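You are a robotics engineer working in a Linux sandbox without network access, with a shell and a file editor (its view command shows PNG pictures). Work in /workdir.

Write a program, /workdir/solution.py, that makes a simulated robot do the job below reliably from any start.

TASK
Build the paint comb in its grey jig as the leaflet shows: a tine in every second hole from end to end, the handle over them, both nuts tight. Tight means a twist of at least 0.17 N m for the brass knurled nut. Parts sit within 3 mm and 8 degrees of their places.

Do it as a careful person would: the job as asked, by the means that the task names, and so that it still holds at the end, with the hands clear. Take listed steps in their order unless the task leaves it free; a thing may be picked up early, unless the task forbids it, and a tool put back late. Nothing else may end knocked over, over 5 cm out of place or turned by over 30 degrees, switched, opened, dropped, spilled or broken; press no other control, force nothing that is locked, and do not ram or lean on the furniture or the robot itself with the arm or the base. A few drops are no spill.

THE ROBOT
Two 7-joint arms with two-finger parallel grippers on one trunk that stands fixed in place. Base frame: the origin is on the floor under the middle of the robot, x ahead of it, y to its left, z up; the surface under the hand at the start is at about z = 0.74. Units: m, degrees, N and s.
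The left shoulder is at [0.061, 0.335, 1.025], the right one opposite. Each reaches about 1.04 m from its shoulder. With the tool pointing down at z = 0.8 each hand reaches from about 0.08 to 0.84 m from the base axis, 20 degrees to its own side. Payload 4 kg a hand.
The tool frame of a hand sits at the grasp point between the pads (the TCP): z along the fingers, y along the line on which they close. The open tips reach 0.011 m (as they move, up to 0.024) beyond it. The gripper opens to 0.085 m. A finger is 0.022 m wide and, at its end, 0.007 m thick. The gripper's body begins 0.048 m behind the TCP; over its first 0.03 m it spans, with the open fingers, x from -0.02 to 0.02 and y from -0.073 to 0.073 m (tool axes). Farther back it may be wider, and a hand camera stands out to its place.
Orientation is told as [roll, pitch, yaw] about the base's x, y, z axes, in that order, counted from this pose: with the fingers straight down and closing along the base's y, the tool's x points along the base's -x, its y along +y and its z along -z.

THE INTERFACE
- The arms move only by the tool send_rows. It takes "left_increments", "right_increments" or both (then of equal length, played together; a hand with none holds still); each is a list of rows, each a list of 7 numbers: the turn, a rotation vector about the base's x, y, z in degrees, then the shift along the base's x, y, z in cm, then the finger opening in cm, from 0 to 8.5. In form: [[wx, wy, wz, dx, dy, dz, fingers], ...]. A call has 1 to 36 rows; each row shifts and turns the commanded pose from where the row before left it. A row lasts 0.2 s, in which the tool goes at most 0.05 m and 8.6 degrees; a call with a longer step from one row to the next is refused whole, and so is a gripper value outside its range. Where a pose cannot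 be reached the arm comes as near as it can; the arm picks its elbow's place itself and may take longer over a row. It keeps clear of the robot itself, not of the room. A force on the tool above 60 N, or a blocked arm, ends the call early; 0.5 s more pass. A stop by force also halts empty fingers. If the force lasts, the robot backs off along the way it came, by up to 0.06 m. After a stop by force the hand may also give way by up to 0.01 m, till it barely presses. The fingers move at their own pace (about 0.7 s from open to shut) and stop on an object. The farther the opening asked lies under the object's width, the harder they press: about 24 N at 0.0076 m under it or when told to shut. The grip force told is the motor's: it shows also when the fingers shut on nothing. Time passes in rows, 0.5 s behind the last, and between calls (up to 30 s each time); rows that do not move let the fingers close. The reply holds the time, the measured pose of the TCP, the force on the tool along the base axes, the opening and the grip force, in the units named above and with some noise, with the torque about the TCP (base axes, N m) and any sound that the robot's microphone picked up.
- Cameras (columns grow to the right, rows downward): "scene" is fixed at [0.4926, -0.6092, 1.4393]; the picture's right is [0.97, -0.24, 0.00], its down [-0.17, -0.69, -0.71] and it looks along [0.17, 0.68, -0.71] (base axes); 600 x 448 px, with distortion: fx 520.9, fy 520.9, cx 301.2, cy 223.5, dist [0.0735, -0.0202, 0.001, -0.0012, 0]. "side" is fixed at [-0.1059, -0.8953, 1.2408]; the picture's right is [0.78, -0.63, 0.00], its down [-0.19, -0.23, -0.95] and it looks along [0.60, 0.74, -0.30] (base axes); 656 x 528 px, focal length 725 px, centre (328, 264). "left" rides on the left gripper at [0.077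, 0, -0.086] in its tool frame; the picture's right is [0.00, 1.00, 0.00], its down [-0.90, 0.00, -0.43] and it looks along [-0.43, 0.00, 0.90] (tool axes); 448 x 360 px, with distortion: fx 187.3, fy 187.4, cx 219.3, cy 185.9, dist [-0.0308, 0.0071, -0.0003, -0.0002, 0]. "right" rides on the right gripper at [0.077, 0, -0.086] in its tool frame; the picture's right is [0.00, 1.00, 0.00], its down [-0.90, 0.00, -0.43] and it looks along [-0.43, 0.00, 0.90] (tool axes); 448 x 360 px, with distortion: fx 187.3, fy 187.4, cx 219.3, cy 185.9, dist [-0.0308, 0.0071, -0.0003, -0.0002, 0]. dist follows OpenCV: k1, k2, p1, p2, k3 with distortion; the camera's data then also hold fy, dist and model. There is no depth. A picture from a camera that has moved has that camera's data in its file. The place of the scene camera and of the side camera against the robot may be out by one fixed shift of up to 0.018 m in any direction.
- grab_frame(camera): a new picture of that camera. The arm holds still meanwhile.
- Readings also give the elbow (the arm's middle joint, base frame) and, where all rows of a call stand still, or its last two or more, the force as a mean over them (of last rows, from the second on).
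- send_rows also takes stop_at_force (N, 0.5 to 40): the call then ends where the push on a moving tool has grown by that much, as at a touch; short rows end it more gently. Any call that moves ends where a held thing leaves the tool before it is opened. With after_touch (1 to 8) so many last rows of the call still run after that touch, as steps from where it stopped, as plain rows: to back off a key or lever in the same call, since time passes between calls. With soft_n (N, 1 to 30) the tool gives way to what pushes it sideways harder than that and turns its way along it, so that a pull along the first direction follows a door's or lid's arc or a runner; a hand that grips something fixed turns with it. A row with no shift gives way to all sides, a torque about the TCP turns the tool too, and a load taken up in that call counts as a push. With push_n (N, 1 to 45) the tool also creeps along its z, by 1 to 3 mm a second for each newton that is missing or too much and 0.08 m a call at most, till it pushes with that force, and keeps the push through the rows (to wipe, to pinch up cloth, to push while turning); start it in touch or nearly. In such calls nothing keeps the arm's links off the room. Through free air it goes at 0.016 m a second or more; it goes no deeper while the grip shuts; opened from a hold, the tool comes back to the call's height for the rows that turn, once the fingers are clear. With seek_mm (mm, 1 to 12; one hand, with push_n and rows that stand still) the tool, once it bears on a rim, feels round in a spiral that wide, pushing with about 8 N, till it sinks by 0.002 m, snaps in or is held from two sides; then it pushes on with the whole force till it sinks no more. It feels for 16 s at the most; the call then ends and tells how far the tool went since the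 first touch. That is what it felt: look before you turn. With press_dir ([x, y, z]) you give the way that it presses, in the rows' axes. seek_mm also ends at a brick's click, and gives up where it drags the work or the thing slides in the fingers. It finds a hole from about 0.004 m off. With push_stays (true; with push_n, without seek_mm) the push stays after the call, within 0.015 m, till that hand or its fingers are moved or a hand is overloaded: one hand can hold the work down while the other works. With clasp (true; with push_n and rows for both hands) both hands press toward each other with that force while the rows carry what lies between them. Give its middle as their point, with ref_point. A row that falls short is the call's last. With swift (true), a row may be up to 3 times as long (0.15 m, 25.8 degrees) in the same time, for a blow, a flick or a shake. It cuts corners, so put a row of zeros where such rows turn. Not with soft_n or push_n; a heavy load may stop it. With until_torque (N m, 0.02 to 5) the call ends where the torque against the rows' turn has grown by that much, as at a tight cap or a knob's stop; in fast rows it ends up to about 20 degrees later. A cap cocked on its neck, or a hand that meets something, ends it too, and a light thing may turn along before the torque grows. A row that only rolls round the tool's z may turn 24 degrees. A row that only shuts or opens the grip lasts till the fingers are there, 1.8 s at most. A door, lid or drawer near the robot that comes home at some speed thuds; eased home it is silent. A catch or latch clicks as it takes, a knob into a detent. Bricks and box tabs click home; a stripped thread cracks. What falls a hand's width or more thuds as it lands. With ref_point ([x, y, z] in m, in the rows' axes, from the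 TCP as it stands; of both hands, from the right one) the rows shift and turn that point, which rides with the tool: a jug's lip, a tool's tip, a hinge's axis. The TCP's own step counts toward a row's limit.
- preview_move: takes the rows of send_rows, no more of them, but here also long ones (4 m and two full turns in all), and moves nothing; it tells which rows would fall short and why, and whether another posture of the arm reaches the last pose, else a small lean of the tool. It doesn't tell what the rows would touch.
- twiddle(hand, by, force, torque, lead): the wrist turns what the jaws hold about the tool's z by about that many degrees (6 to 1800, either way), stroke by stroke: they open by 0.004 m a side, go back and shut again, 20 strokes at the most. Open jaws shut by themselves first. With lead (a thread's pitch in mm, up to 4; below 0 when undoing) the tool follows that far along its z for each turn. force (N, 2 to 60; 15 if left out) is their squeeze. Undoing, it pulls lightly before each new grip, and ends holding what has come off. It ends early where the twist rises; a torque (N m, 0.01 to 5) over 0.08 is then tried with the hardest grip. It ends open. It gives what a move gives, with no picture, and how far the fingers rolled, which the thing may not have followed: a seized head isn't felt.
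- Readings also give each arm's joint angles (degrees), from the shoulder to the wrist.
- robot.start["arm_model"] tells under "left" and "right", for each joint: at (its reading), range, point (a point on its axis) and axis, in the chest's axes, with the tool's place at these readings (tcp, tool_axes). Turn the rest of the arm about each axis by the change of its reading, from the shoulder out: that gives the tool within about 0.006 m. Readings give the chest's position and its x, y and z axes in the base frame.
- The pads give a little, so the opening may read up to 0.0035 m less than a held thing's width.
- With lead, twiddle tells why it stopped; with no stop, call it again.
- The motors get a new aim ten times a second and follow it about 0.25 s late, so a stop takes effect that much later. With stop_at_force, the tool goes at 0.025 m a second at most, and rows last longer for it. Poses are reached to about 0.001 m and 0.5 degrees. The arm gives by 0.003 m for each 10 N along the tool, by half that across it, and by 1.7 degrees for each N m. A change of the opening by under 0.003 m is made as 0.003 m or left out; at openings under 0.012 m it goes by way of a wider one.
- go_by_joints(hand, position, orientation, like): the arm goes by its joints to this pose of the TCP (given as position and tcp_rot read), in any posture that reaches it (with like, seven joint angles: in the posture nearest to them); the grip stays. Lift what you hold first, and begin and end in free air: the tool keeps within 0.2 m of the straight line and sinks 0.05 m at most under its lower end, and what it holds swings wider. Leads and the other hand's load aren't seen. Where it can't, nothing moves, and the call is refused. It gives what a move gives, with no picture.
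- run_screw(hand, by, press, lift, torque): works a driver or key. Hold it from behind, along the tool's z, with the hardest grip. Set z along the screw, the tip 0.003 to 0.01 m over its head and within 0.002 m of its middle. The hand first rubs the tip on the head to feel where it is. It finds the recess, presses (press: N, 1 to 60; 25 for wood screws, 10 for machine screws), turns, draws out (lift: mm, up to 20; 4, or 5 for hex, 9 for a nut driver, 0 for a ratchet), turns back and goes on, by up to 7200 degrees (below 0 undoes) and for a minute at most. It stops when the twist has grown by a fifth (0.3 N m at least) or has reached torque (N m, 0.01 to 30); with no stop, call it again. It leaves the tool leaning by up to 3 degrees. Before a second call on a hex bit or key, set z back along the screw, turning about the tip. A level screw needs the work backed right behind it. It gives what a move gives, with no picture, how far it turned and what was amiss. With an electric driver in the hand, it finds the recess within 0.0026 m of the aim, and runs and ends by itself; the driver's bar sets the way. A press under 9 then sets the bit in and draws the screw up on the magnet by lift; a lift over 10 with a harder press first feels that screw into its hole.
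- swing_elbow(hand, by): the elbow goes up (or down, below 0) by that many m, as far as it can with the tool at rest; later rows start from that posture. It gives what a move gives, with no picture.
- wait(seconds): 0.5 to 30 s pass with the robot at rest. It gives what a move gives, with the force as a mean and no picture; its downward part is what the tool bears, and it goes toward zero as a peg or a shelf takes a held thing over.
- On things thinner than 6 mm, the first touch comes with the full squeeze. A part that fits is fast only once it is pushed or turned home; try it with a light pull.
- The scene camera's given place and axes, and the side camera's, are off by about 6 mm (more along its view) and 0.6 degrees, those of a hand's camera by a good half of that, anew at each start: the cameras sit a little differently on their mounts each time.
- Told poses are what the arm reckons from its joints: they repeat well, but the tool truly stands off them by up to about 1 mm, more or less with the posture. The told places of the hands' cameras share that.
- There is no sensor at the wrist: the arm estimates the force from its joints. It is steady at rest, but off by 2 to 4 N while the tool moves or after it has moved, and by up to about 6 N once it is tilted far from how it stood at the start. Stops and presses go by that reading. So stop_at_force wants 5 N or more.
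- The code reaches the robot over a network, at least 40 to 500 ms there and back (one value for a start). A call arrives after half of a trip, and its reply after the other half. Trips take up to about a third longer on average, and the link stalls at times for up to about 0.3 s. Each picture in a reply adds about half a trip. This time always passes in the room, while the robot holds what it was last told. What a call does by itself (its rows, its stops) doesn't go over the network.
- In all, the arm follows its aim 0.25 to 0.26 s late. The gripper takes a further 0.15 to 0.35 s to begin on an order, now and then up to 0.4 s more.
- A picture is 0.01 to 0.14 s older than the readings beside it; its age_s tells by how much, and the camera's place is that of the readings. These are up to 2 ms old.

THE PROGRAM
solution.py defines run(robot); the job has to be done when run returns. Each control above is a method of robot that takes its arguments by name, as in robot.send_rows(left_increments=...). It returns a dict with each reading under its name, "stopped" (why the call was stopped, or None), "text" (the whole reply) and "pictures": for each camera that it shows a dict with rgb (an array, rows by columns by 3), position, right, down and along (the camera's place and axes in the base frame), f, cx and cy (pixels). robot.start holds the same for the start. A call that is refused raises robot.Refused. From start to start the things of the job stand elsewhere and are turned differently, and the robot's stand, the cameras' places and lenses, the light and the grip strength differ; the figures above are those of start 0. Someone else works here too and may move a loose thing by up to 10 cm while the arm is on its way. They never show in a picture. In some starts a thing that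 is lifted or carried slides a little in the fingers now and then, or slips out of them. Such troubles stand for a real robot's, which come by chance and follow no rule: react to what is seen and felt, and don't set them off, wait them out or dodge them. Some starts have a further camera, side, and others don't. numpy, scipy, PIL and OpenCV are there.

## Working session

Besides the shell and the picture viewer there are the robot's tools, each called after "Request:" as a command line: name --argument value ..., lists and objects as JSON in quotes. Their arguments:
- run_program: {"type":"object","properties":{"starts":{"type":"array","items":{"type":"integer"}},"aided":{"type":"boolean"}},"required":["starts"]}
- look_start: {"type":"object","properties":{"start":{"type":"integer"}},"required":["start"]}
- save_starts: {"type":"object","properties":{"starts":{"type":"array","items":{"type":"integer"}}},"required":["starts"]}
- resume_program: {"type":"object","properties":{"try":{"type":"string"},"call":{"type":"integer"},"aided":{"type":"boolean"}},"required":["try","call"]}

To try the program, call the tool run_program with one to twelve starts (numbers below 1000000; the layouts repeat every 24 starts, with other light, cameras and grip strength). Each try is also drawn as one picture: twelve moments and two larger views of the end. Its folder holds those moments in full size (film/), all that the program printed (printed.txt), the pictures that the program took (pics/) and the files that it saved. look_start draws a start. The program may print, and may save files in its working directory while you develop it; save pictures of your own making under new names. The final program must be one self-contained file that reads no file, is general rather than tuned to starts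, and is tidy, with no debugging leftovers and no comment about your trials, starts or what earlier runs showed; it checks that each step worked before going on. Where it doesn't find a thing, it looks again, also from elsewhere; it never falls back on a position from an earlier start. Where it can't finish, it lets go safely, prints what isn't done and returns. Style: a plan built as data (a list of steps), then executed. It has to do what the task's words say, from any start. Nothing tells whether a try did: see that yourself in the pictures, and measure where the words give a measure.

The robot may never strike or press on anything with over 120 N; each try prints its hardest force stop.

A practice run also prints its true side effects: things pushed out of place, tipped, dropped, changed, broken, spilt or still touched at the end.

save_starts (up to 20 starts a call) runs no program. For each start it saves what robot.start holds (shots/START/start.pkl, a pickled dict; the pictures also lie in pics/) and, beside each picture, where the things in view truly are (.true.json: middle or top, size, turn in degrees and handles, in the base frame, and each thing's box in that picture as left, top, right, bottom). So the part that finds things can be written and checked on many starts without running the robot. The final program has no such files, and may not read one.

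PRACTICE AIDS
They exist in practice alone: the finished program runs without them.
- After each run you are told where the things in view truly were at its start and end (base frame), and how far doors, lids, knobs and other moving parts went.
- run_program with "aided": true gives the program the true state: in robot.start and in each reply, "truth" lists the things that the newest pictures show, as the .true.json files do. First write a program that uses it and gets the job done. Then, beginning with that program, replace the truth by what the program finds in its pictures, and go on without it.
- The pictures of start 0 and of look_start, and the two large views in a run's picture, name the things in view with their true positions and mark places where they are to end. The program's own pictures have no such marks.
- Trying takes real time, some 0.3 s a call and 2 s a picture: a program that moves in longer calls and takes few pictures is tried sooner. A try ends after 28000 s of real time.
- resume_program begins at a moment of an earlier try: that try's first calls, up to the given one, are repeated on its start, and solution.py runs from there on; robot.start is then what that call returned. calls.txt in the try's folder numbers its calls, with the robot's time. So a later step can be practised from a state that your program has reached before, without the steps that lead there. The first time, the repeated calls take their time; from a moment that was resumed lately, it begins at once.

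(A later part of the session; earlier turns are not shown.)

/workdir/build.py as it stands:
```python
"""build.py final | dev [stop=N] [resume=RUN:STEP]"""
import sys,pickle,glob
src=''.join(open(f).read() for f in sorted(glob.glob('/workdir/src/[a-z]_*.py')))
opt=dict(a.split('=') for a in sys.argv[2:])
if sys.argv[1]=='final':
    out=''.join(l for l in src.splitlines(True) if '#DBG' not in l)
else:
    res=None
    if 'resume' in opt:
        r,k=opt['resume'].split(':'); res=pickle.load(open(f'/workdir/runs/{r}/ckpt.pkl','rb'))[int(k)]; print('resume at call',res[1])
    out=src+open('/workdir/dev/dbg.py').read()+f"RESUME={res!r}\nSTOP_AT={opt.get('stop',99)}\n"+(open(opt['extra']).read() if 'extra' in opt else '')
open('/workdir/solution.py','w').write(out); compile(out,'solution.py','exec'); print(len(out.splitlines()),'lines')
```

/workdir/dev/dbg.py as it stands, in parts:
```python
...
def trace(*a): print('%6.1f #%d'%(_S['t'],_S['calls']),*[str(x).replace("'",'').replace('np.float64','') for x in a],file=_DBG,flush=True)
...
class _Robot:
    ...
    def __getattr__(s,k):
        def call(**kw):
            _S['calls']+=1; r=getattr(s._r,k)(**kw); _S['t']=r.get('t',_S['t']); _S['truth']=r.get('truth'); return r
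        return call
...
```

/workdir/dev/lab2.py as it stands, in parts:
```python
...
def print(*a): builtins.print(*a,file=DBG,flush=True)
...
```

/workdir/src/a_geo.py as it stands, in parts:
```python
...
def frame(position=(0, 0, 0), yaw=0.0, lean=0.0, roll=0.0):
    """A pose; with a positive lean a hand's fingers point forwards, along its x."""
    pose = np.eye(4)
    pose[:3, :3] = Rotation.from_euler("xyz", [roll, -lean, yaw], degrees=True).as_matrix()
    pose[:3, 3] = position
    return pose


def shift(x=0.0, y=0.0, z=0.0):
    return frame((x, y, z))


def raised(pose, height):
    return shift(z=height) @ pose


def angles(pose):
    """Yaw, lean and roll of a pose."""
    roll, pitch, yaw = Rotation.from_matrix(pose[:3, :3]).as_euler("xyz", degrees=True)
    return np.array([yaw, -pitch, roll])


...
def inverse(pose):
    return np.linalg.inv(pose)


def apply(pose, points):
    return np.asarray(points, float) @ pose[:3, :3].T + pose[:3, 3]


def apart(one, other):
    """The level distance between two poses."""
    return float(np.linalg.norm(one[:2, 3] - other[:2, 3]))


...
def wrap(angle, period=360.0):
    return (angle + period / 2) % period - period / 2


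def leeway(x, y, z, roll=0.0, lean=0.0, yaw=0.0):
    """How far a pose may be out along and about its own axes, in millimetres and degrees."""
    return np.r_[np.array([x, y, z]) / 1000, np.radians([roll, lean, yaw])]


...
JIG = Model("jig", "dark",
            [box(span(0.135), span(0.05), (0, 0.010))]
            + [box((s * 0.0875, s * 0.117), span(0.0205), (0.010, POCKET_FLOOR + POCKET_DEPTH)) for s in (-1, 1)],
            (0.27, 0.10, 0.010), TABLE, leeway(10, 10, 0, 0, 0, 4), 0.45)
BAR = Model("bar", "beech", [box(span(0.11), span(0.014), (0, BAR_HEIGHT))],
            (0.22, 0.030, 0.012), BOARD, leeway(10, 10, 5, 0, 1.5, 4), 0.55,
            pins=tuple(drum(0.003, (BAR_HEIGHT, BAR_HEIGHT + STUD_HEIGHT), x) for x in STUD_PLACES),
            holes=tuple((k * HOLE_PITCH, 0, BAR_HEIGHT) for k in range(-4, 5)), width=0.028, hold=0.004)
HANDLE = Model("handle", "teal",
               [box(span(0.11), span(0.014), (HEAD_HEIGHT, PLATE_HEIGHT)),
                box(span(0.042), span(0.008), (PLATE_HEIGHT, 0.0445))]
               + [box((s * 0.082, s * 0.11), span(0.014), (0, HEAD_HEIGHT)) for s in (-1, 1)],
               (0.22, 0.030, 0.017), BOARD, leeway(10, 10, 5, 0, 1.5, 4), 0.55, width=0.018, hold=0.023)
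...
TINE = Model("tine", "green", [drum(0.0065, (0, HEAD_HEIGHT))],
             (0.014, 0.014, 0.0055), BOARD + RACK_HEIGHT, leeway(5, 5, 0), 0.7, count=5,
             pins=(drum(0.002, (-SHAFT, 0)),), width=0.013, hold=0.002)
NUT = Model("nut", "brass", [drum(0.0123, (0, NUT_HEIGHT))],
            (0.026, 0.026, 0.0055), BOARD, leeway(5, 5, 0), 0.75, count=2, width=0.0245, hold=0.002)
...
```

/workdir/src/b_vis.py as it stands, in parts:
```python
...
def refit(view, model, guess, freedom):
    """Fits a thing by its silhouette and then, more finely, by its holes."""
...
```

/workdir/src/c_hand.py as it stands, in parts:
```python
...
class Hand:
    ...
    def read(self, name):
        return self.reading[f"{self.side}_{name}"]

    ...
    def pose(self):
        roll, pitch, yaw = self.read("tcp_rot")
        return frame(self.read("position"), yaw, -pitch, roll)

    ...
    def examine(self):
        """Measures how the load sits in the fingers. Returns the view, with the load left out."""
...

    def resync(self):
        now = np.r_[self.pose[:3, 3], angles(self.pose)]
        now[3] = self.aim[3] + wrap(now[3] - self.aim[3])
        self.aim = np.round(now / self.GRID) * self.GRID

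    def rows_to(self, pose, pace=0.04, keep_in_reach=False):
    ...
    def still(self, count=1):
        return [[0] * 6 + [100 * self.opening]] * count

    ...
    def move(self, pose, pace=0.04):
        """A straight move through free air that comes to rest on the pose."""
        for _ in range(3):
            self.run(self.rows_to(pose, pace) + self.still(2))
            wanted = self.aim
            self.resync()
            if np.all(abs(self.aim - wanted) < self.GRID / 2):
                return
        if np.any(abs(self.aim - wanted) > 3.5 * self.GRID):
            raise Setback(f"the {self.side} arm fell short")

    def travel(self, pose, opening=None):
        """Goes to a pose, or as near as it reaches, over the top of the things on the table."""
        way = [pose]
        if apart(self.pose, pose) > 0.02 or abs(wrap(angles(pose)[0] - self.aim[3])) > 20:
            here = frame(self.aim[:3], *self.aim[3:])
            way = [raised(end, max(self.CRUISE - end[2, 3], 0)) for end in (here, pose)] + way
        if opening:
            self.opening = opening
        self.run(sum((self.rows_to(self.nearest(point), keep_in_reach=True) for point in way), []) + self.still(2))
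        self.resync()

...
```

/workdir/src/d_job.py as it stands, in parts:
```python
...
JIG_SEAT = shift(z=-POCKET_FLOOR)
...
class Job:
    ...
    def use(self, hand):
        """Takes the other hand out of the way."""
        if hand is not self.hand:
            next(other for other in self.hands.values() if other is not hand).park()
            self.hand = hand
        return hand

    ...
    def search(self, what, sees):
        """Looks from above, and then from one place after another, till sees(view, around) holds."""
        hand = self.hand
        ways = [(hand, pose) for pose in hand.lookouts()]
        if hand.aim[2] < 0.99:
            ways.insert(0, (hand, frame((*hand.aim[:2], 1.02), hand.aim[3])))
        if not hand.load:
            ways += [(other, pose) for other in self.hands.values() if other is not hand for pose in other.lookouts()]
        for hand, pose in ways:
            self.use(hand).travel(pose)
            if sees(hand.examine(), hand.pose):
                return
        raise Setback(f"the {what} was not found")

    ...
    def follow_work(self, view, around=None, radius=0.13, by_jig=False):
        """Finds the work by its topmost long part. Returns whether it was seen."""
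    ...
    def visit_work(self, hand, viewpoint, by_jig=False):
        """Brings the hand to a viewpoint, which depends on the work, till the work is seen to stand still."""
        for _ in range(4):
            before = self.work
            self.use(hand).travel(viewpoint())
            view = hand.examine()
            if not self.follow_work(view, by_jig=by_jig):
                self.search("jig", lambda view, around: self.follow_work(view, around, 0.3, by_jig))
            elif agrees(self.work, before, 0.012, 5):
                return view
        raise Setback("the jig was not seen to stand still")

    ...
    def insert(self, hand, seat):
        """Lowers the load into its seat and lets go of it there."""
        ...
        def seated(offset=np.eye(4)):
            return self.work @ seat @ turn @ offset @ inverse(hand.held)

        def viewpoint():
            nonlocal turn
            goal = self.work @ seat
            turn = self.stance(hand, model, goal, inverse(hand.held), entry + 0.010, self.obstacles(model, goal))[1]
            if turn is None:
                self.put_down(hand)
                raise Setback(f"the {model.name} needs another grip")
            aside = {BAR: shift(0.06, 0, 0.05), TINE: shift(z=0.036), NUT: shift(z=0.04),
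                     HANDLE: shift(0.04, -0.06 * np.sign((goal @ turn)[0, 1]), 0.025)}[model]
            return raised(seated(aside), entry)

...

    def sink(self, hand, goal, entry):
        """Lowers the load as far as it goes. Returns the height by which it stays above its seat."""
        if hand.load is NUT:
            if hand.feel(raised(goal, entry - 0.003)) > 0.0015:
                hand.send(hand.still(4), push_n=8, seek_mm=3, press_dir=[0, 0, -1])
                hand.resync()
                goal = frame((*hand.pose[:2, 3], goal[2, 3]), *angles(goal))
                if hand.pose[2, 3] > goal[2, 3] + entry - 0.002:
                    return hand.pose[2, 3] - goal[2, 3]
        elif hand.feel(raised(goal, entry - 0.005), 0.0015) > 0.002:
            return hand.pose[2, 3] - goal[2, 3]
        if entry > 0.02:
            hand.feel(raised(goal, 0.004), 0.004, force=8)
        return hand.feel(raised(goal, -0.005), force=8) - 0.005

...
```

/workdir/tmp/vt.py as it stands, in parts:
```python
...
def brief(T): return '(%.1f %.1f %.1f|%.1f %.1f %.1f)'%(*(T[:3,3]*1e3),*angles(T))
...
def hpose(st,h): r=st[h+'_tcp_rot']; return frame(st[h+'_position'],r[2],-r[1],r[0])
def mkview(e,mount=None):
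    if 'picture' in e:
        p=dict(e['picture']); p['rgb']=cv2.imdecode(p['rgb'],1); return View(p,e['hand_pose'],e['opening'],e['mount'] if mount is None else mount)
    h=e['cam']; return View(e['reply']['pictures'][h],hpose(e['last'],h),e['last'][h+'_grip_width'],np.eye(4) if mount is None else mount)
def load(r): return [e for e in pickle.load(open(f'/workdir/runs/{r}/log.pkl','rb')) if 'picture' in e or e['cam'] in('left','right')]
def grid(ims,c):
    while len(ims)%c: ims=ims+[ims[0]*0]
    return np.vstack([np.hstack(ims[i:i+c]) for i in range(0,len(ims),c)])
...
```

View /workdir/start0/pics/000_scene.png

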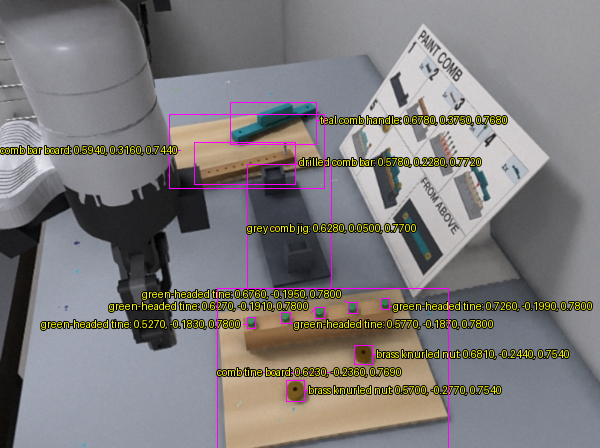

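View /workdir/tmp/a.png

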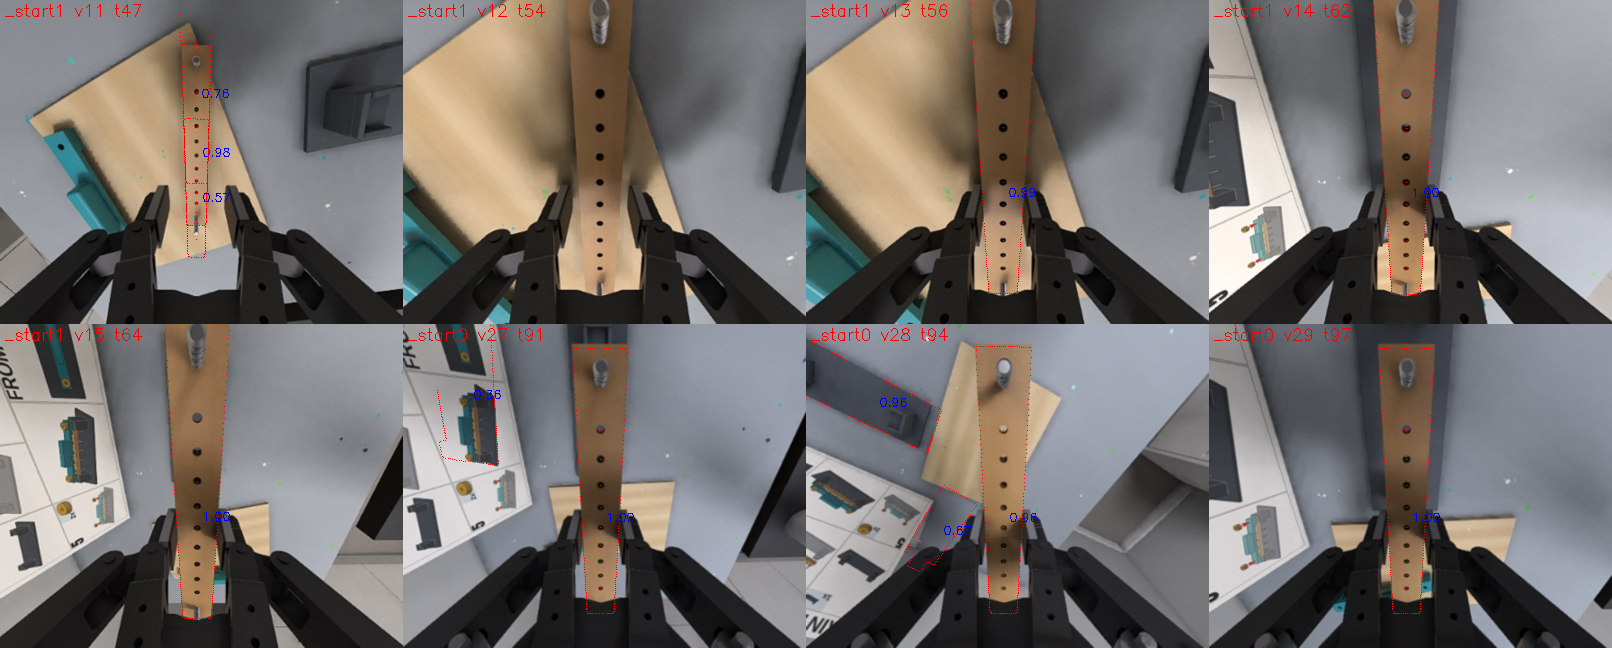

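```bash
cd /workdir && cat > tmp/t1.py <<'E'
exec(open('/workdir/tmp/vt.py').read())
L=load('016_start0')
ref=None
for i,e in enumerate(L[5:34]):
    v=mkview(e); rel=inverse(e['hand_pose'])@v.told
    if ref is None: ref=rel
    d=rel@inverse(ref)
    print(i+5,brief(d),brief(rel),e['picture'].get('age_s'))
print(L[6]['picture'].keys())
E
python tmp/t1.py; nproc; sed -n 1,12p runs/016_start0/calls.txt
```

```text
5 (0.0 0.0 0.0|-0.0 -0.0 0.0) (-77.5 -0.3 86.1|90.0 0.0 154.6) 0.023
6 (0.1 -0.1 -0.1|-0.1 0.0 -0.0) (-77.5 -0.3 86.0|90.0 -0.0 154.5) 0.047
7 (0.0 -0.0 0.3|0.0 -0.1 0.0) (-77.4 -0.3 86.6|90.0 0.0 154.6) 0.019
8 (0.3 1.0 -0.2|-0.0 0.0 0.0) (-77.3 0.6 85.9|90.0 0.0 154.5) 0.02
9 (1.6 1.0 -0.0|-0.0 0.1 0.0) (-76.1 0.7 86.0|90.0 0.0 154.5) 0.049
10 (1.1 -0.1 0.1|0.0 0.1 -0.1) (-76.6 -0.3 86.1|90.0 -0.1 154.5) 0.048
11 (1.3 0.6 0.6|-0.1 0.1 -0.0) (-76.5 0.4 86.5|90.0 -0.0 154.4) 0.041
12 (1.5 1.0 0.2|-0.0 0.1 0.1) (-76.2 0.7 86.2|90.0 0.1 154.4) 0.038
13 (1.2 0.9 0.2|-0.1 0.1 0.1) (-76.5 0.6 86.2|90.0 0.1 154.4) 0.036
14 (0.2 0.9 0.1|-0.0 0.0 -0.0) (-77.4 0.6 86.2|90.0 0.0 154.5) 0.021
15 (0.1 0.3 0.0|-0.1 -0.0 0.0) (-77.5 0.0 86.2|89.9 0.0 154.6) 0.027
16 (0.3 -0.1 -0.3|0.0 -0.0 -0.1) (-77.2 -0.4 85.9|90.0 -0.0 154.6) 0.024
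17 (-0.1 0.3 0.0|-0.0 -0.0 0.1) (-77.6 -0.1 86.2|90.0 0.1 154.6) 0.042
18 (0.4 0.4 -0.1|-0.1 0.0 0.1) (-77.2 0.1 86.0|90.0 0.1 154.5) 0.035
19 (0.3 -0.3 -0.2|-0.0 -0.1 -0.1) (-77.2 -0.4 86.0|90.0 -0.1 154.6) 0.039
20 (0.1 0.6 -0.2|-0.0 -0.0 0.1) (-77.4 0.2 86.0|90.0 0.1 154.6) 0.044
21 (0.1 0.5 0.0|0.0 0.0 0.0) (-77.5 0.1 86.2|90.0 0.0 154.5) 0.04
22 (0.5 0.0 -0.0|-0.1 -0.0 -0.0) (-77.0 -0.2 86.1|90.0 -0.0 154.6) 0.034
23 (0.2 0.6 -0.1|-0.0 -0.0 0.1) (-77.4 0.2 86.0|90.0 0.1 154.6) 0.029
24 (0.1 0.6 0.5|0.0 -0.0 -0.0) (-77.4 0.3 86.7|90.1 -0.0 154.6) 0.036
25 (0.1 -0.3 0.0|-0.1 0.0 -0.0) (-77.5 -0.5 86.1|90.0 -0.0 154.5) 0.032
26 (0.3 0.7 0.0|-0.0 0.0 0.0) (-77.2 0.4 86.1|90.0 0.0 154.5) 0.048
27 (0.3 0.6 -0.1|-0.0 -0.0 0.0) (-77.2 0.3 86.1|90.0 0.0 154.6) 0.024
28 (-0.1 -0.3 -0.0|-0.0 -0.1 0.0) (-77.5 -0.6 86.2|90.0 0.0 154.6) 0.044
29 (0.2 0.7 -0.0|-0.0 -0.0 0.0) (-77.4 0.4 86.1|90.0 0.0 154.6) 0.019
30 (0.2 -0.0 0.2|-0.0 0.0 -0.0) (-77.3 -0.2 86.3|90.0 -0.0 154.5) 0.029
31 (0.1 0.3 -0.3|-0.1 -0.0 0.0) (-77.5 0.0 85.9|89.9 0.0 154.6) 0.028
32 (0.2 0.6 -0.0|-0.0 0.0 0.0) (-77.4 0.4 86.1|90.0 0.0 154.5) 0.038
33 (0.2 0.7 -0.0|-0.0 0.0 0.1) (-77.4 0.3 86.1|90.0 0.1 154.5) 0.034
dict_keys(['position', 'right', 'down', 'along', 'f', 'cx', 'cy', 'fy', 'dist', 'model', 'age_s', 'rgb'])
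2
1 3.0 s send_rows
2 5.2 s send_rows
3 5.3 s grab_frame
4 7.7 s send_rows
5 7.8 s grab_frame
6 11.3 s send_rows
7 11.4 s grab_frame
8 14.7 s send_rows
9 14.8 s grab_frame
10 17.9 s send_rows
11 18.0 s grab_frame
12 21.5 s send_rows
```

```bash
cd /workdir && cat > tmp/t1.py <<'E'
exec(open('/workdir/tmp/vt.py').read())
import pickle
nom=np.array([-0.077,0,0.086])
for r in ['016_start0','016_start1']:
    L=load(r); print(r)
    for i,e in enumerate(L[:22]):
        v=mkview(e); print(i,brief(e['hand_pose']),(v.told[:3,3]-apply(e['hand_pose'],nom))*1e3)
for s in range(8):
    st=pickle.load(open(f'shots/{s}/start.pkl','rb'))
    for h in('left','right'):
        p=st['pictures'][h]; T=hpose(st,h); print(s,h,(apply(inverse(T),p['position']))*1e3, np.array(p['along']),end=' | ')
    print()
E
python tmp/t1.py
```

```text
016_start0
0 (579.5 -150.0 1049.9|-5.3 -0.0 0.2) [ 0.2   0.09 -0.5 ]
1 (622.6 -189.3 900.0|-40.4 20.1 0.1) [ 0.17 -0.31 -0.3 ]
2 (589.4 -249.6 930.2|-120.7 -20.0 -0.1) [-0.05 -0.15 -0.65]
3 (628.6 -190.6 889.7|158.9 0.1 0.2) [-0.39  0.19 -0.46]
4 (634.1 -143.9 939.9|84.1 0.2 0.1) [-0.1   0.41 -0.53]
5 (590.7 359.7 1050.2|27.3 -0.2 0.0) [-0.34 -0.52  0.13]
6 (589.6 360.2 1050.1|27.4 -0.2 -0.0) [-0.31 -0.5   0.03]
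7 (579.2 226.4 899.7|43.5 19.7 0.0) [-0.19 -0.64  0.39]
8 (542.0 288.5 930.3|123.5 -19.4 0.1) [-0.34 -0.64  0.01]
9 (579.1 229.8 890.2|-156.5 -0.0 0.1) [-0.55 -1.04  0.  ]
10 (581.8 177.0 940.2|-82.1 -0.1 0.2) [-0.24 -0.48  0.07]
11 (575.6 226.4 870.1|-172.5 -1.1 0.0) [-0.49 -0.43  0.54]
12 (577.7 227.9 774.9|-173.0 -0.7 -0.2) [-0.71 -0.76  0.17]
13 (577.3 227.8 775.8|-173.0 -0.6 0.1) [-0.41 -0.62  0.2 ]
14 (630.0 129.2 878.2|90.2 -1.2 0.1) [-0.61 -0.42  0.21]
15 (629.5 129.3 1020.9|90.2 -0.1 0.1) [-0.02 -0.45  0.17]
16 (591.2 360.6 1049.9|27.8 -0.0 -0.1) [-0.02 -0.42 -0.1 ]
17 (626.4 129.5 880.5|89.4 -0.9 -0.2) [ 0.09 -0.57  0.2 ]
18 (626.3 128.7 1020.8|89.4 0.1 -0.2) [-0.09 -0.16  0.04]
19 (590.6 360.4 1049.4|27.6 0.1 0.2) [ 0.03 -0.49  0.04]
20 (626.9 130.4 881.3|89.8 -1.2 -0.1) [-0.19 -0.42  0.01]
21 (626.5 129.9 1020.3|89.8 0.2 0.0) [-0.13 -0.5   0.17]
016_start1
0 (578.9 -150.1 1049.5|-5.7 -0.2 -0.1) [ 0.11 -0.07 -0.07]
1 (669.1 -97.2 900.4|-33.6 20.0 0.3) [ 0.42 -0.44  0.42]
2 (644.9 -162.5 930.3|-114.1 -20.0 -0.7) [-0.09  0.43  0.06]
3 (674.4 -98.8 890.1|165.8 -0.1 -0.2) [-0.43  0.24  0.17]
4 (671.4 -51.2 939.8|91.1 -0.1 -0.2) [ 0.22  0.34 -0.13]
5 (591.1 358.9 1049.1|27.5 -0.0 0.1) [ 0.43 -0.21 -0.1 ]
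6 (590.3 360.2 1050.6|27.5 0.1 0.0) [ 0.73 -0.18  0.23]
7 (657.7 419.7 899.8|63.4 20.0 -0.3) [ 0.87 -0.    0.22]
8 (604.2 460.0 929.7|142.7 -20.0 0.4) [ 0.28 -0.05 -0.25]
9 (664.5 420.9 889.5|-136.8 -0.0 -0.1) [ 0.77 -0.2   0.6 ]
10 (689.2 383.8 940.4|-61.5 -0.1 -0.1) [ 0.74 -0.31  0.17]
11 (660.9 421.8 870.6|167.1 -0.5 -0.4) [0.31 0.01 0.23]
12 (661.0 423.3 776.6|167.0 -0.1 -0.2) [-0.01 -0.12  0.17]
13 (661.0 423.3 776.7|167.0 -0.1 -0.3) [0.02 0.03 0.17]
14 (675.0 205.7 878.4|90.2 -0.3 -0.8) [0.63 0.05 0.11]
15 (674.7 204.8 1021.0|90.2 0.6 0.2) [ 0.63  0.29 -0.29]
16 (590.2 360.2 1049.8|27.8 -0.1 0.3) [ 0.67  0.14 -0.33]
17 (677.9 210.5 879.9|89.5 -0.9 -0.6) [0.76 0.13 0.21]
18 (678.2 210.4 1020.6|89.5 -0.3 -0.3) [0.42 0.34 0.2 ]
19 (590.5 360.7 1049.0|27.8 0.2 0.4) [ 0.5  -0.12  0.17]
20 (678.1 208.8 881.3|89.8 -0.4 -0.8) [0.57 0.29 0.47]
21 (677.5 208.4 1020.3|89.8 -0.0 0.1) [0.72 0.2  0.  ]
0 left [-76.9  -0.6  86.3] [ 0.43 -0.   -0.9 ] | 0 right [-76.5  -0.3  85.3] [ 0.43 -0.   -0.9 ] | 
1 left [-76.3    0.07  86.3 ] [ 0.43  0.   -0.9 ] | 1 right [-76.6    0.07  86.  ] [ 0.43 -0.   -0.9 ] | 
2 left [-76.4  -0.3  86.2] [ 0.43  0.   -0.9 ] | 2 right [-76.85   0.    86.13] [ 0.43  0.   -0.9 ] | 
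3 left [-76.2  -0.4  85.8] [ 0.43 -0.   -0.9 ] | 3 right [-76.85  -0.05  85.93] [ 0.43  0.   -0.9 ] | 
4 left [-76.7  -0.7  85.7] [ 0.43 -0.   -0.9 ] | 4 right [-76.8   0.   86.1] [ 0.43  0.   -0.9 ] | 
5 left [-76.6  -0.3  86.1] [ 0.43 -0.   -0.9 ] | 5 right [-76.9    0.07  86.1 ] [ 0.43 -0.   -0.9 ] | 
6 left [-76.3    0.38  86.1 ] [ 0.43  0.   -0.9 ] | 6 right [-76.95   0.2   85.83] [ 0.43  0.   -0.9 ] | 
7 left [-77.     0.43  86.1 ] [ 0.43  0.   -0.9 ] | 7 right [-77.05   0.03  85.83] [ 0.43  0.   -0.9 ] | 
```

```bash
cd /workdir && python - <<'E'
import re
def sub(f,a,b):
    s=open(f).read(); assert s.count(a)==1,(f,a,s.count(a)); open(f,'w').write(s.replace(a,b))
h='src/c_hand.py'; j='src/d_job.py'
sub(h,'''    def resync(self):
        now = np.r_[self.pose[:3, 3], angles(self.pose)]
        now[3] = self.aim[3] + wrap(now[3] - self.aim[3])
        self.aim = np.round(now / self.GRID) * self.GRID
''','''    def resync(self, slack=0.0):
        """Takes over those parts of the measured pose that are off by more than slack steps of the grid.

        Returns the largest of these errors.
        """
        error = np.r_[self.pose[:3, 3], angles(self.pose)] - self.aim
        error[3] = wrap(error[3])
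        steps = np.round(error / self.GRID) * (abs(error / self.GRID) > slack)
        self.aim = self.aim + steps * self.GRID
        return abs(steps).max()
''')
sub(h,'''            wanted = self.aim
            self.resync()
            if np.all(abs(self.aim - wanted) < self.GRID / 2):
                return
        if np.any(abs(self.aim - wanted) > 3.5 * self.GRID):
            raise''','''            error = self.resync(np.array([0.75, 0.75, 1.5, 1.5, 1.3, 1.3]))
            if not error:
                return
        if error > 3:
            raise''')
sub(h,'''for point in way), []) + self.still(2))
        self.resync()''','''for point in way), []) + self.still(2))
        self.resync(2.0)''')
sub(j,'''            ways.insert(0, (hand, frame((*hand.aim[:2], 1.02), hand.aim[3])))
''','''            ways.insert(0, (hand, frame((hand.aim[0] - 0.05, hand.aim[1], 1.0), angles(ways[0][1])[0])))
''')
sub(j,'''        for hand, pose in ways:
            self.use(hand).travel(pose)
''','''        for hand, pose in ways:
            if apart(hand.pose, pose) + abs(hand.pose[2, 3] - pose[2, 3]) > 0.01:
                self.use(hand).travel(pose, None if hand.load else 0.085)
''')
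sub(j,'''self.search("jig", lambda view, around: self.follow_work(view, around, 0.3, by_jig))''','''self.search("jig", lambda view, around: self.follow_work(view, before, 0.18, by_jig))''')
sub(j,'''            aside = {BAR: shift(0.06, 0, 0.05), TINE: shift(z=0.036), NUT: shift(z=0.04),
                     HANDLE: shift(0.04, -0.06 * np.sign((goal @ turn)[0, 1]), 0.025)}[model]
''','''            inwards = np.sign((hand.shoulder - goal[:3, 3]) @ (goal @ turn)[:3, 1])
            aside = {BAR: shift(0, 0.085 * inwards, 0.04), TINE: shift(z=0.036), NUT: shift(z=0.04),
                     HANDLE: shift(0.03, 0.06 * inwards, 0.02)}[model]
''')
sub(j,'''                hand.examine()
            hand.move(raised(seated(offset), entry + (0.008''','''                view = hand.examine()
                if not model.is_round: self.probe(view, model) #DBG
            hand.move(raised(seated(offset), entry + (0.008''')
sub(j,'''    def sink(self''','''    def probe(self, view, model): #DBG
        m, guess = (JIG, self.work @ JIG_SEAT) if model is BAR else (BAR, self.work) #DBG
        p, q = refit(view, m, guess, leeway(2, 2, 0, 0, 0, 1)); trace("probe", brief(inverse(guess) @ p), q); view.items.append((m, p, "%.2f" % q)) #DBG
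#DBG
    def sink(self''')
sub('dev/dbg.py',"_S['truth']=r.get('truth'); return r","_S['truth']=r.get('truth',_S.get('truth')); return r")
E
python build.py dev
```

```text
1198 lines
```

Request:
run_program --starts '[1,0,3,5]' --aided true

```text
start 1: the program ran to its end; ended at 241 s after 144 calls; force stops 0; side effects: none; picture: runs/017_start1/film.png
truly, at the start (base frame, m): grey comb jig middle [0.678, 0.15, 0.77], turned -90.0 degrees; drilled comb bar middle [0.661, 0.422, 0.772], turned -13.0 degrees; green-headed tine middle [0.572, -0.101, 0.78], turned -89.0 degrees; green-headed tine middle [0.622, -0.1, 0.78], turned -89.0 degrees; green-headed tine middle [0.672, -0.098, 0.78], turned -89.0 degrees; green-headed tine middle [0.722, -0.097, 0.78], turned -89.0 degrees; green-headed tine middle [0.772, -0.096, 0.78], turned -89.0 degrees; teal comb handle middle [0.615, 0.569, 0.771], turned -176.0 degrees; brass knurled nut middle [0.616, -0.17, 0.754], turned -24.0 degrees; brass knurled nut middle [0.709, -0.06, 0.754], turned 59.0 degrees; comb tine board middle [0.673, -0.143, 0.769], turned -89.0 degrees
truly, at the end (base frame, m): grey comb jig middle [0.678, 0.15, 0.77], turned -90.0 degrees; drilled comb bar middle [0.41, 0.047, 0.763], turned -90.0 degrees; green-headed tine middle [0.572, -0.101, 0.78], turned -89.0 degrees; green-headed tine middle [0.622, -0.1, 0.78], turned -89.0 degrees; green-headed tine middle [0.672, -0.098, 0.78], turned -89.0 degrees; green-headed tine middle [0.722, -0.097, 0.78], turned -89.0 degrees; green-headed tine middle [0.772, -0.096, 0.78], turned -89.0 degrees; teal comb handle middle [0.615, 0.569, 0.771], turned -176.0 degrees; brass knurled nut middle [0.616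, -0.17, 0.754], turned -24.0 degrees; brass knurled nut middle [0.709, -0.06, 0.754], turned 59.0 degrees; comb bar board middle [0.622, 0.475, 0.744], turned -78.0 degrees
lay the bar in the jig: the jig was not seen to stand still
lay the bar in the jig: the jig was not seen to stand still
lay the bar in the jig: the jig was not seen to stand still
lay the bar in the jig: the jig was not seen to stand still
lay the bar in the jig: the jig was not seen to stand still
Not done: lay the bar in the jig; drop a tine into hole 1; drop a tine into hole 3; drop a tine into hole 5; drop a tine into hole 7; drop a tine into hole 9; set the handle over the tines; set the first nut on its stud; tighten the first nut; set the second nut on its stud; tighten the second nut

start 0: the program ran to its end; ended at 171 s after 111 calls; force stops 0; side effects: none; picture: runs/017_start0/film.png
truly, at the start (base frame, m): grey comb jig middle [0.628, 0.05, 0.77], turned -90.0 degrees; drilled comb bar middle [0.578, 0.228, 0.772], turned -173.0 degrees; green-headed tine middle [0.527, -0.183, 0.78], turned -94.0 degrees; green-headed tine middle [0.577, -0.187, 0.78], turned -94.0 degrees; green-headed tine middle [0.627, -0.191, 0.78], turned -94.0 degrees; green-headed tine middle [0.676, -0.195, 0.78], turned -94.0 degrees; green-headed tine middle [0.726, -0.199, 0.78], turned -94.0 degrees; teal comb handle middle [0.678, 0.375, 0.768], turned -156.0 degrees; brass knurled nut middle [0.57, -0.277, 0.754], turned -94.0 degrees; brass knurled nut middle [0.681, -0.244, 0.754], turned 54.0 degrees; comb tine board middle [0.623, -0.236, 0.769], turned -94.0 degrees; comb bar board middle [0.594, 0.316, 0.744], turned -88.0 degrees
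truly, at the end (base frame, m): grey comb jig middle [0.628, 0.05, 0.77], turned -90.0 degrees; drilled comb bar middle [0.411, 0.05, 0.763], turned 90.0 degrees; green-headed tine middle [0.527, -0.183, 0.78], turned -94.0 degrees; green-headed tine middle [0.577, -0.187, 0.78], turned -94.0 degrees; green-headed tine middle [0.627, -0.191, 0.78], turned -94.0 degrees; green-headed tine middle [0.676, -0.195, 0.78], turned -94.0 degrees; green-headed tine middle [0.726, -0.199, 0.78], turned -94.0 degrees; teal comb handle middle [0.678, 0.375, 0.768], turned -156.0 degrees; brass knurled nut middle [0.57, -0.277, 0.754], turned -94.0 degrees; brass knurled nut middle [0.681, -0.244, 0.754], turned 54.0 degrees; comb bar board middle [0.594, 0.316, 0.744], turned -88.0 degrees; comb tine board middle [0.623, -0.236, 0.769], turned -94.0 degrees
lay the bar in the jig: the jig was not seen to stand still
lay the bar in the jig: the jig was not seen to stand still
lay the bar in the jig: the bar slipped out of the fingers
lay the bar in the jig: the bar is out of reach
lay the bar in the jig: the bar met nothing at its seat
Not done: lay the bar in the jig; drop a tine into hole 1; drop a tine into hole 3; drop a tine into hole 5; drop a tine into hole 7; drop a tine into hole 9; set the handle over the tines; set the first nut on its stud; tighten the first nut; set the second nut on its stud; tighten the second nut

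start 3: the program ran to its end; ended at 250 s after 127 calls; force stops 0; side effects: none; picture: runs/017_start3/film.png
truly, at the start (base frame, m): grey comb jig middle [0.624, 0.044, 0.77], turned -173.0 degrees; drilled comb bar middle [0.611, 0.322, 0.772], turned 168.0 degrees; green-headed tine middle [0.528, -0.155, 0.78], turned -90.0 degrees; green-headed tine middle [0.578, -0.155, 0.78], turned -90.0 degrees; green-headed tine middle [0.628, -0.155, 0.78], turned -90.0 degrees; green-headed tine middle [0.678, -0.155, 0.78], turned -90.0 degrees; green-headed tine middle [0.728, -0.155, 0.78], turned -90.0 degrees; teal comb handle middle [0.569, 0.486, 0.768], turned 46.0 degrees; brass knurled nut middle [0.578, -0.117, 0.754], turned -90.0 degrees; brass knurled nut middle [0.683, -0.212, 0.754], turned 118.0 degrees; comb tine board middle [0.628, -0.2, 0.769], turned -90.0 degrees; comb bar board middle [0.595, 0.406, 0.744], turned -87.0 degrees
truly, at the end (base frame, m): grey comb jig middle [0.624, 0.044, 0.77], turned -173.0 degrees; drilled comb bar middle [0.41, 0.168, 0.763], turned 90.0 degrees; green-headed tine middle [0.528, -0.155, 0.78], turned -90.0 degrees; green-headed tine middle [0.578, -0.155, 0.78], turned -90.0 degrees; green-headed tine middle [0.628, -0.155, 0.78], turned -90.0 degrees; green-headed tine middle [0.678, -0.155, 0.78], turned -90.0 degrees; green-headed tine middle [0.728, -0.155, 0.78], turned -90.0 degrees; teal comb handle middle [0.569, 0.486, 0.768], turned 46.0 degrees; brass knurled nut middle [0.578, -0.117, 0.754], turned -90.0 degrees; brass knurled nut middle [0.683, -0.212, 0.754], turned 118.0 degrees; comb bar board middle [0.595, 0.406, 0.744], turned -87.0 degrees
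lay the bar in the jig: the jig was not seen to stand still
lay the bar in the jig: the jig was not seen to stand still
lay the bar in the jig: the jig was not seen to stand still
lay the bar in the jig: the jig was not seen to stand still
lay the bar in the jig: the jig was not seen to stand still
Not done: lay the bar in the jig; drop a tine into hole 1; drop a tine into hole 3; drop a tine into hole 5; drop a tine into hole 7; drop a tine into hole 9; set the handle over the tines; set the first nut on its stud; tighten the first nut; set the second nut on its stud; tighten the second nut

start 5: the program ran to its end; ended at 192 s after 98 calls; force stops 0; side effects: none; picture: runs/017_start5/film.png
truly, at the start (base frame, m): grey comb jig middle [0.668, 0.065, 0.77], turned 166.0 degrees; drilled comb bar middle [0.632, 0.348, 0.772], turned 172.0 degrees; green-headed tine middle [0.578, -0.105, 0.78], turned -90.0 degrees; green-headed tine middle [0.628, -0.105, 0.78], turned -90.0 degrees; green-headed tine middle [0.678, -0.105, 0.78], turned -90.0 degrees; green-headed tine middle [0.728, -0.105, 0.78], turned -90.0 degrees; green-headed tine middle [0.778, -0.105, 0.78], turned -90.0 degrees; teal comb handle middle [0.664, 0.543, 0.771], turned 177.0 degrees; brass knurled nut middle [0.628, -0.195, 0.754], turned -90.0 degrees; brass knurled nut middle [0.742, -0.064, 0.754], turned -54.0 degrees; comb tine board middle [0.678, -0.15, 0.769], turned -90.0 degrees
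truly, at the end (base frame, m): grey comb jig middle [0.668, 0.065, 0.77], turned 166.0 degrees; drilled comb bar middle [0.724, 0.18, 0.754], turned -7.0 degrees; green-headed tine middle [0.578, -0.105, 0.78], turned -90.0 degrees; green-headed tine middle [0.628, -0.105, 0.78], turned -90.0 degrees; green-headed tine middle [0.678, -0.105, 0.78], turned -90.0 degrees; green-headed tine middle [0.728, -0.105, 0.78], turned -90.0 degrees; green-headed tine middle [0.778, -0.105, 0.78], turned -90.0 degrees; teal comb handle middle [0.664, 0.543, 0.771], turned 177.0 degrees; brass knurled nut middle [0.628, -0.195, 0.754], turned -90.0 degrees; brass knurled nut middle [0.742, -0.064, 0.754], turned -54.0 degrees; comb bar board middle [0.662, 0.449, 0.744], turned -100.0 degrees
lay the bar in the jig: the bar slipped out of the fingers
lay the bar in the jig: the bar slipped out of the fingers
lay the bar in the jig: the bar is out of reach
lay the bar in the jig: the bar was not found
lay the bar in the jig: the bar was not found
Not done: lay the bar in the jig; drop a tine into hole 1; drop a tine into hole 3; drop a tine into hole 5; drop a tine into hole 7; drop a tine into hole 9; set the handle over the tines; set the first nut on its stud; tighten the first nut; set the second nut on its stud; tighten the second nut
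```

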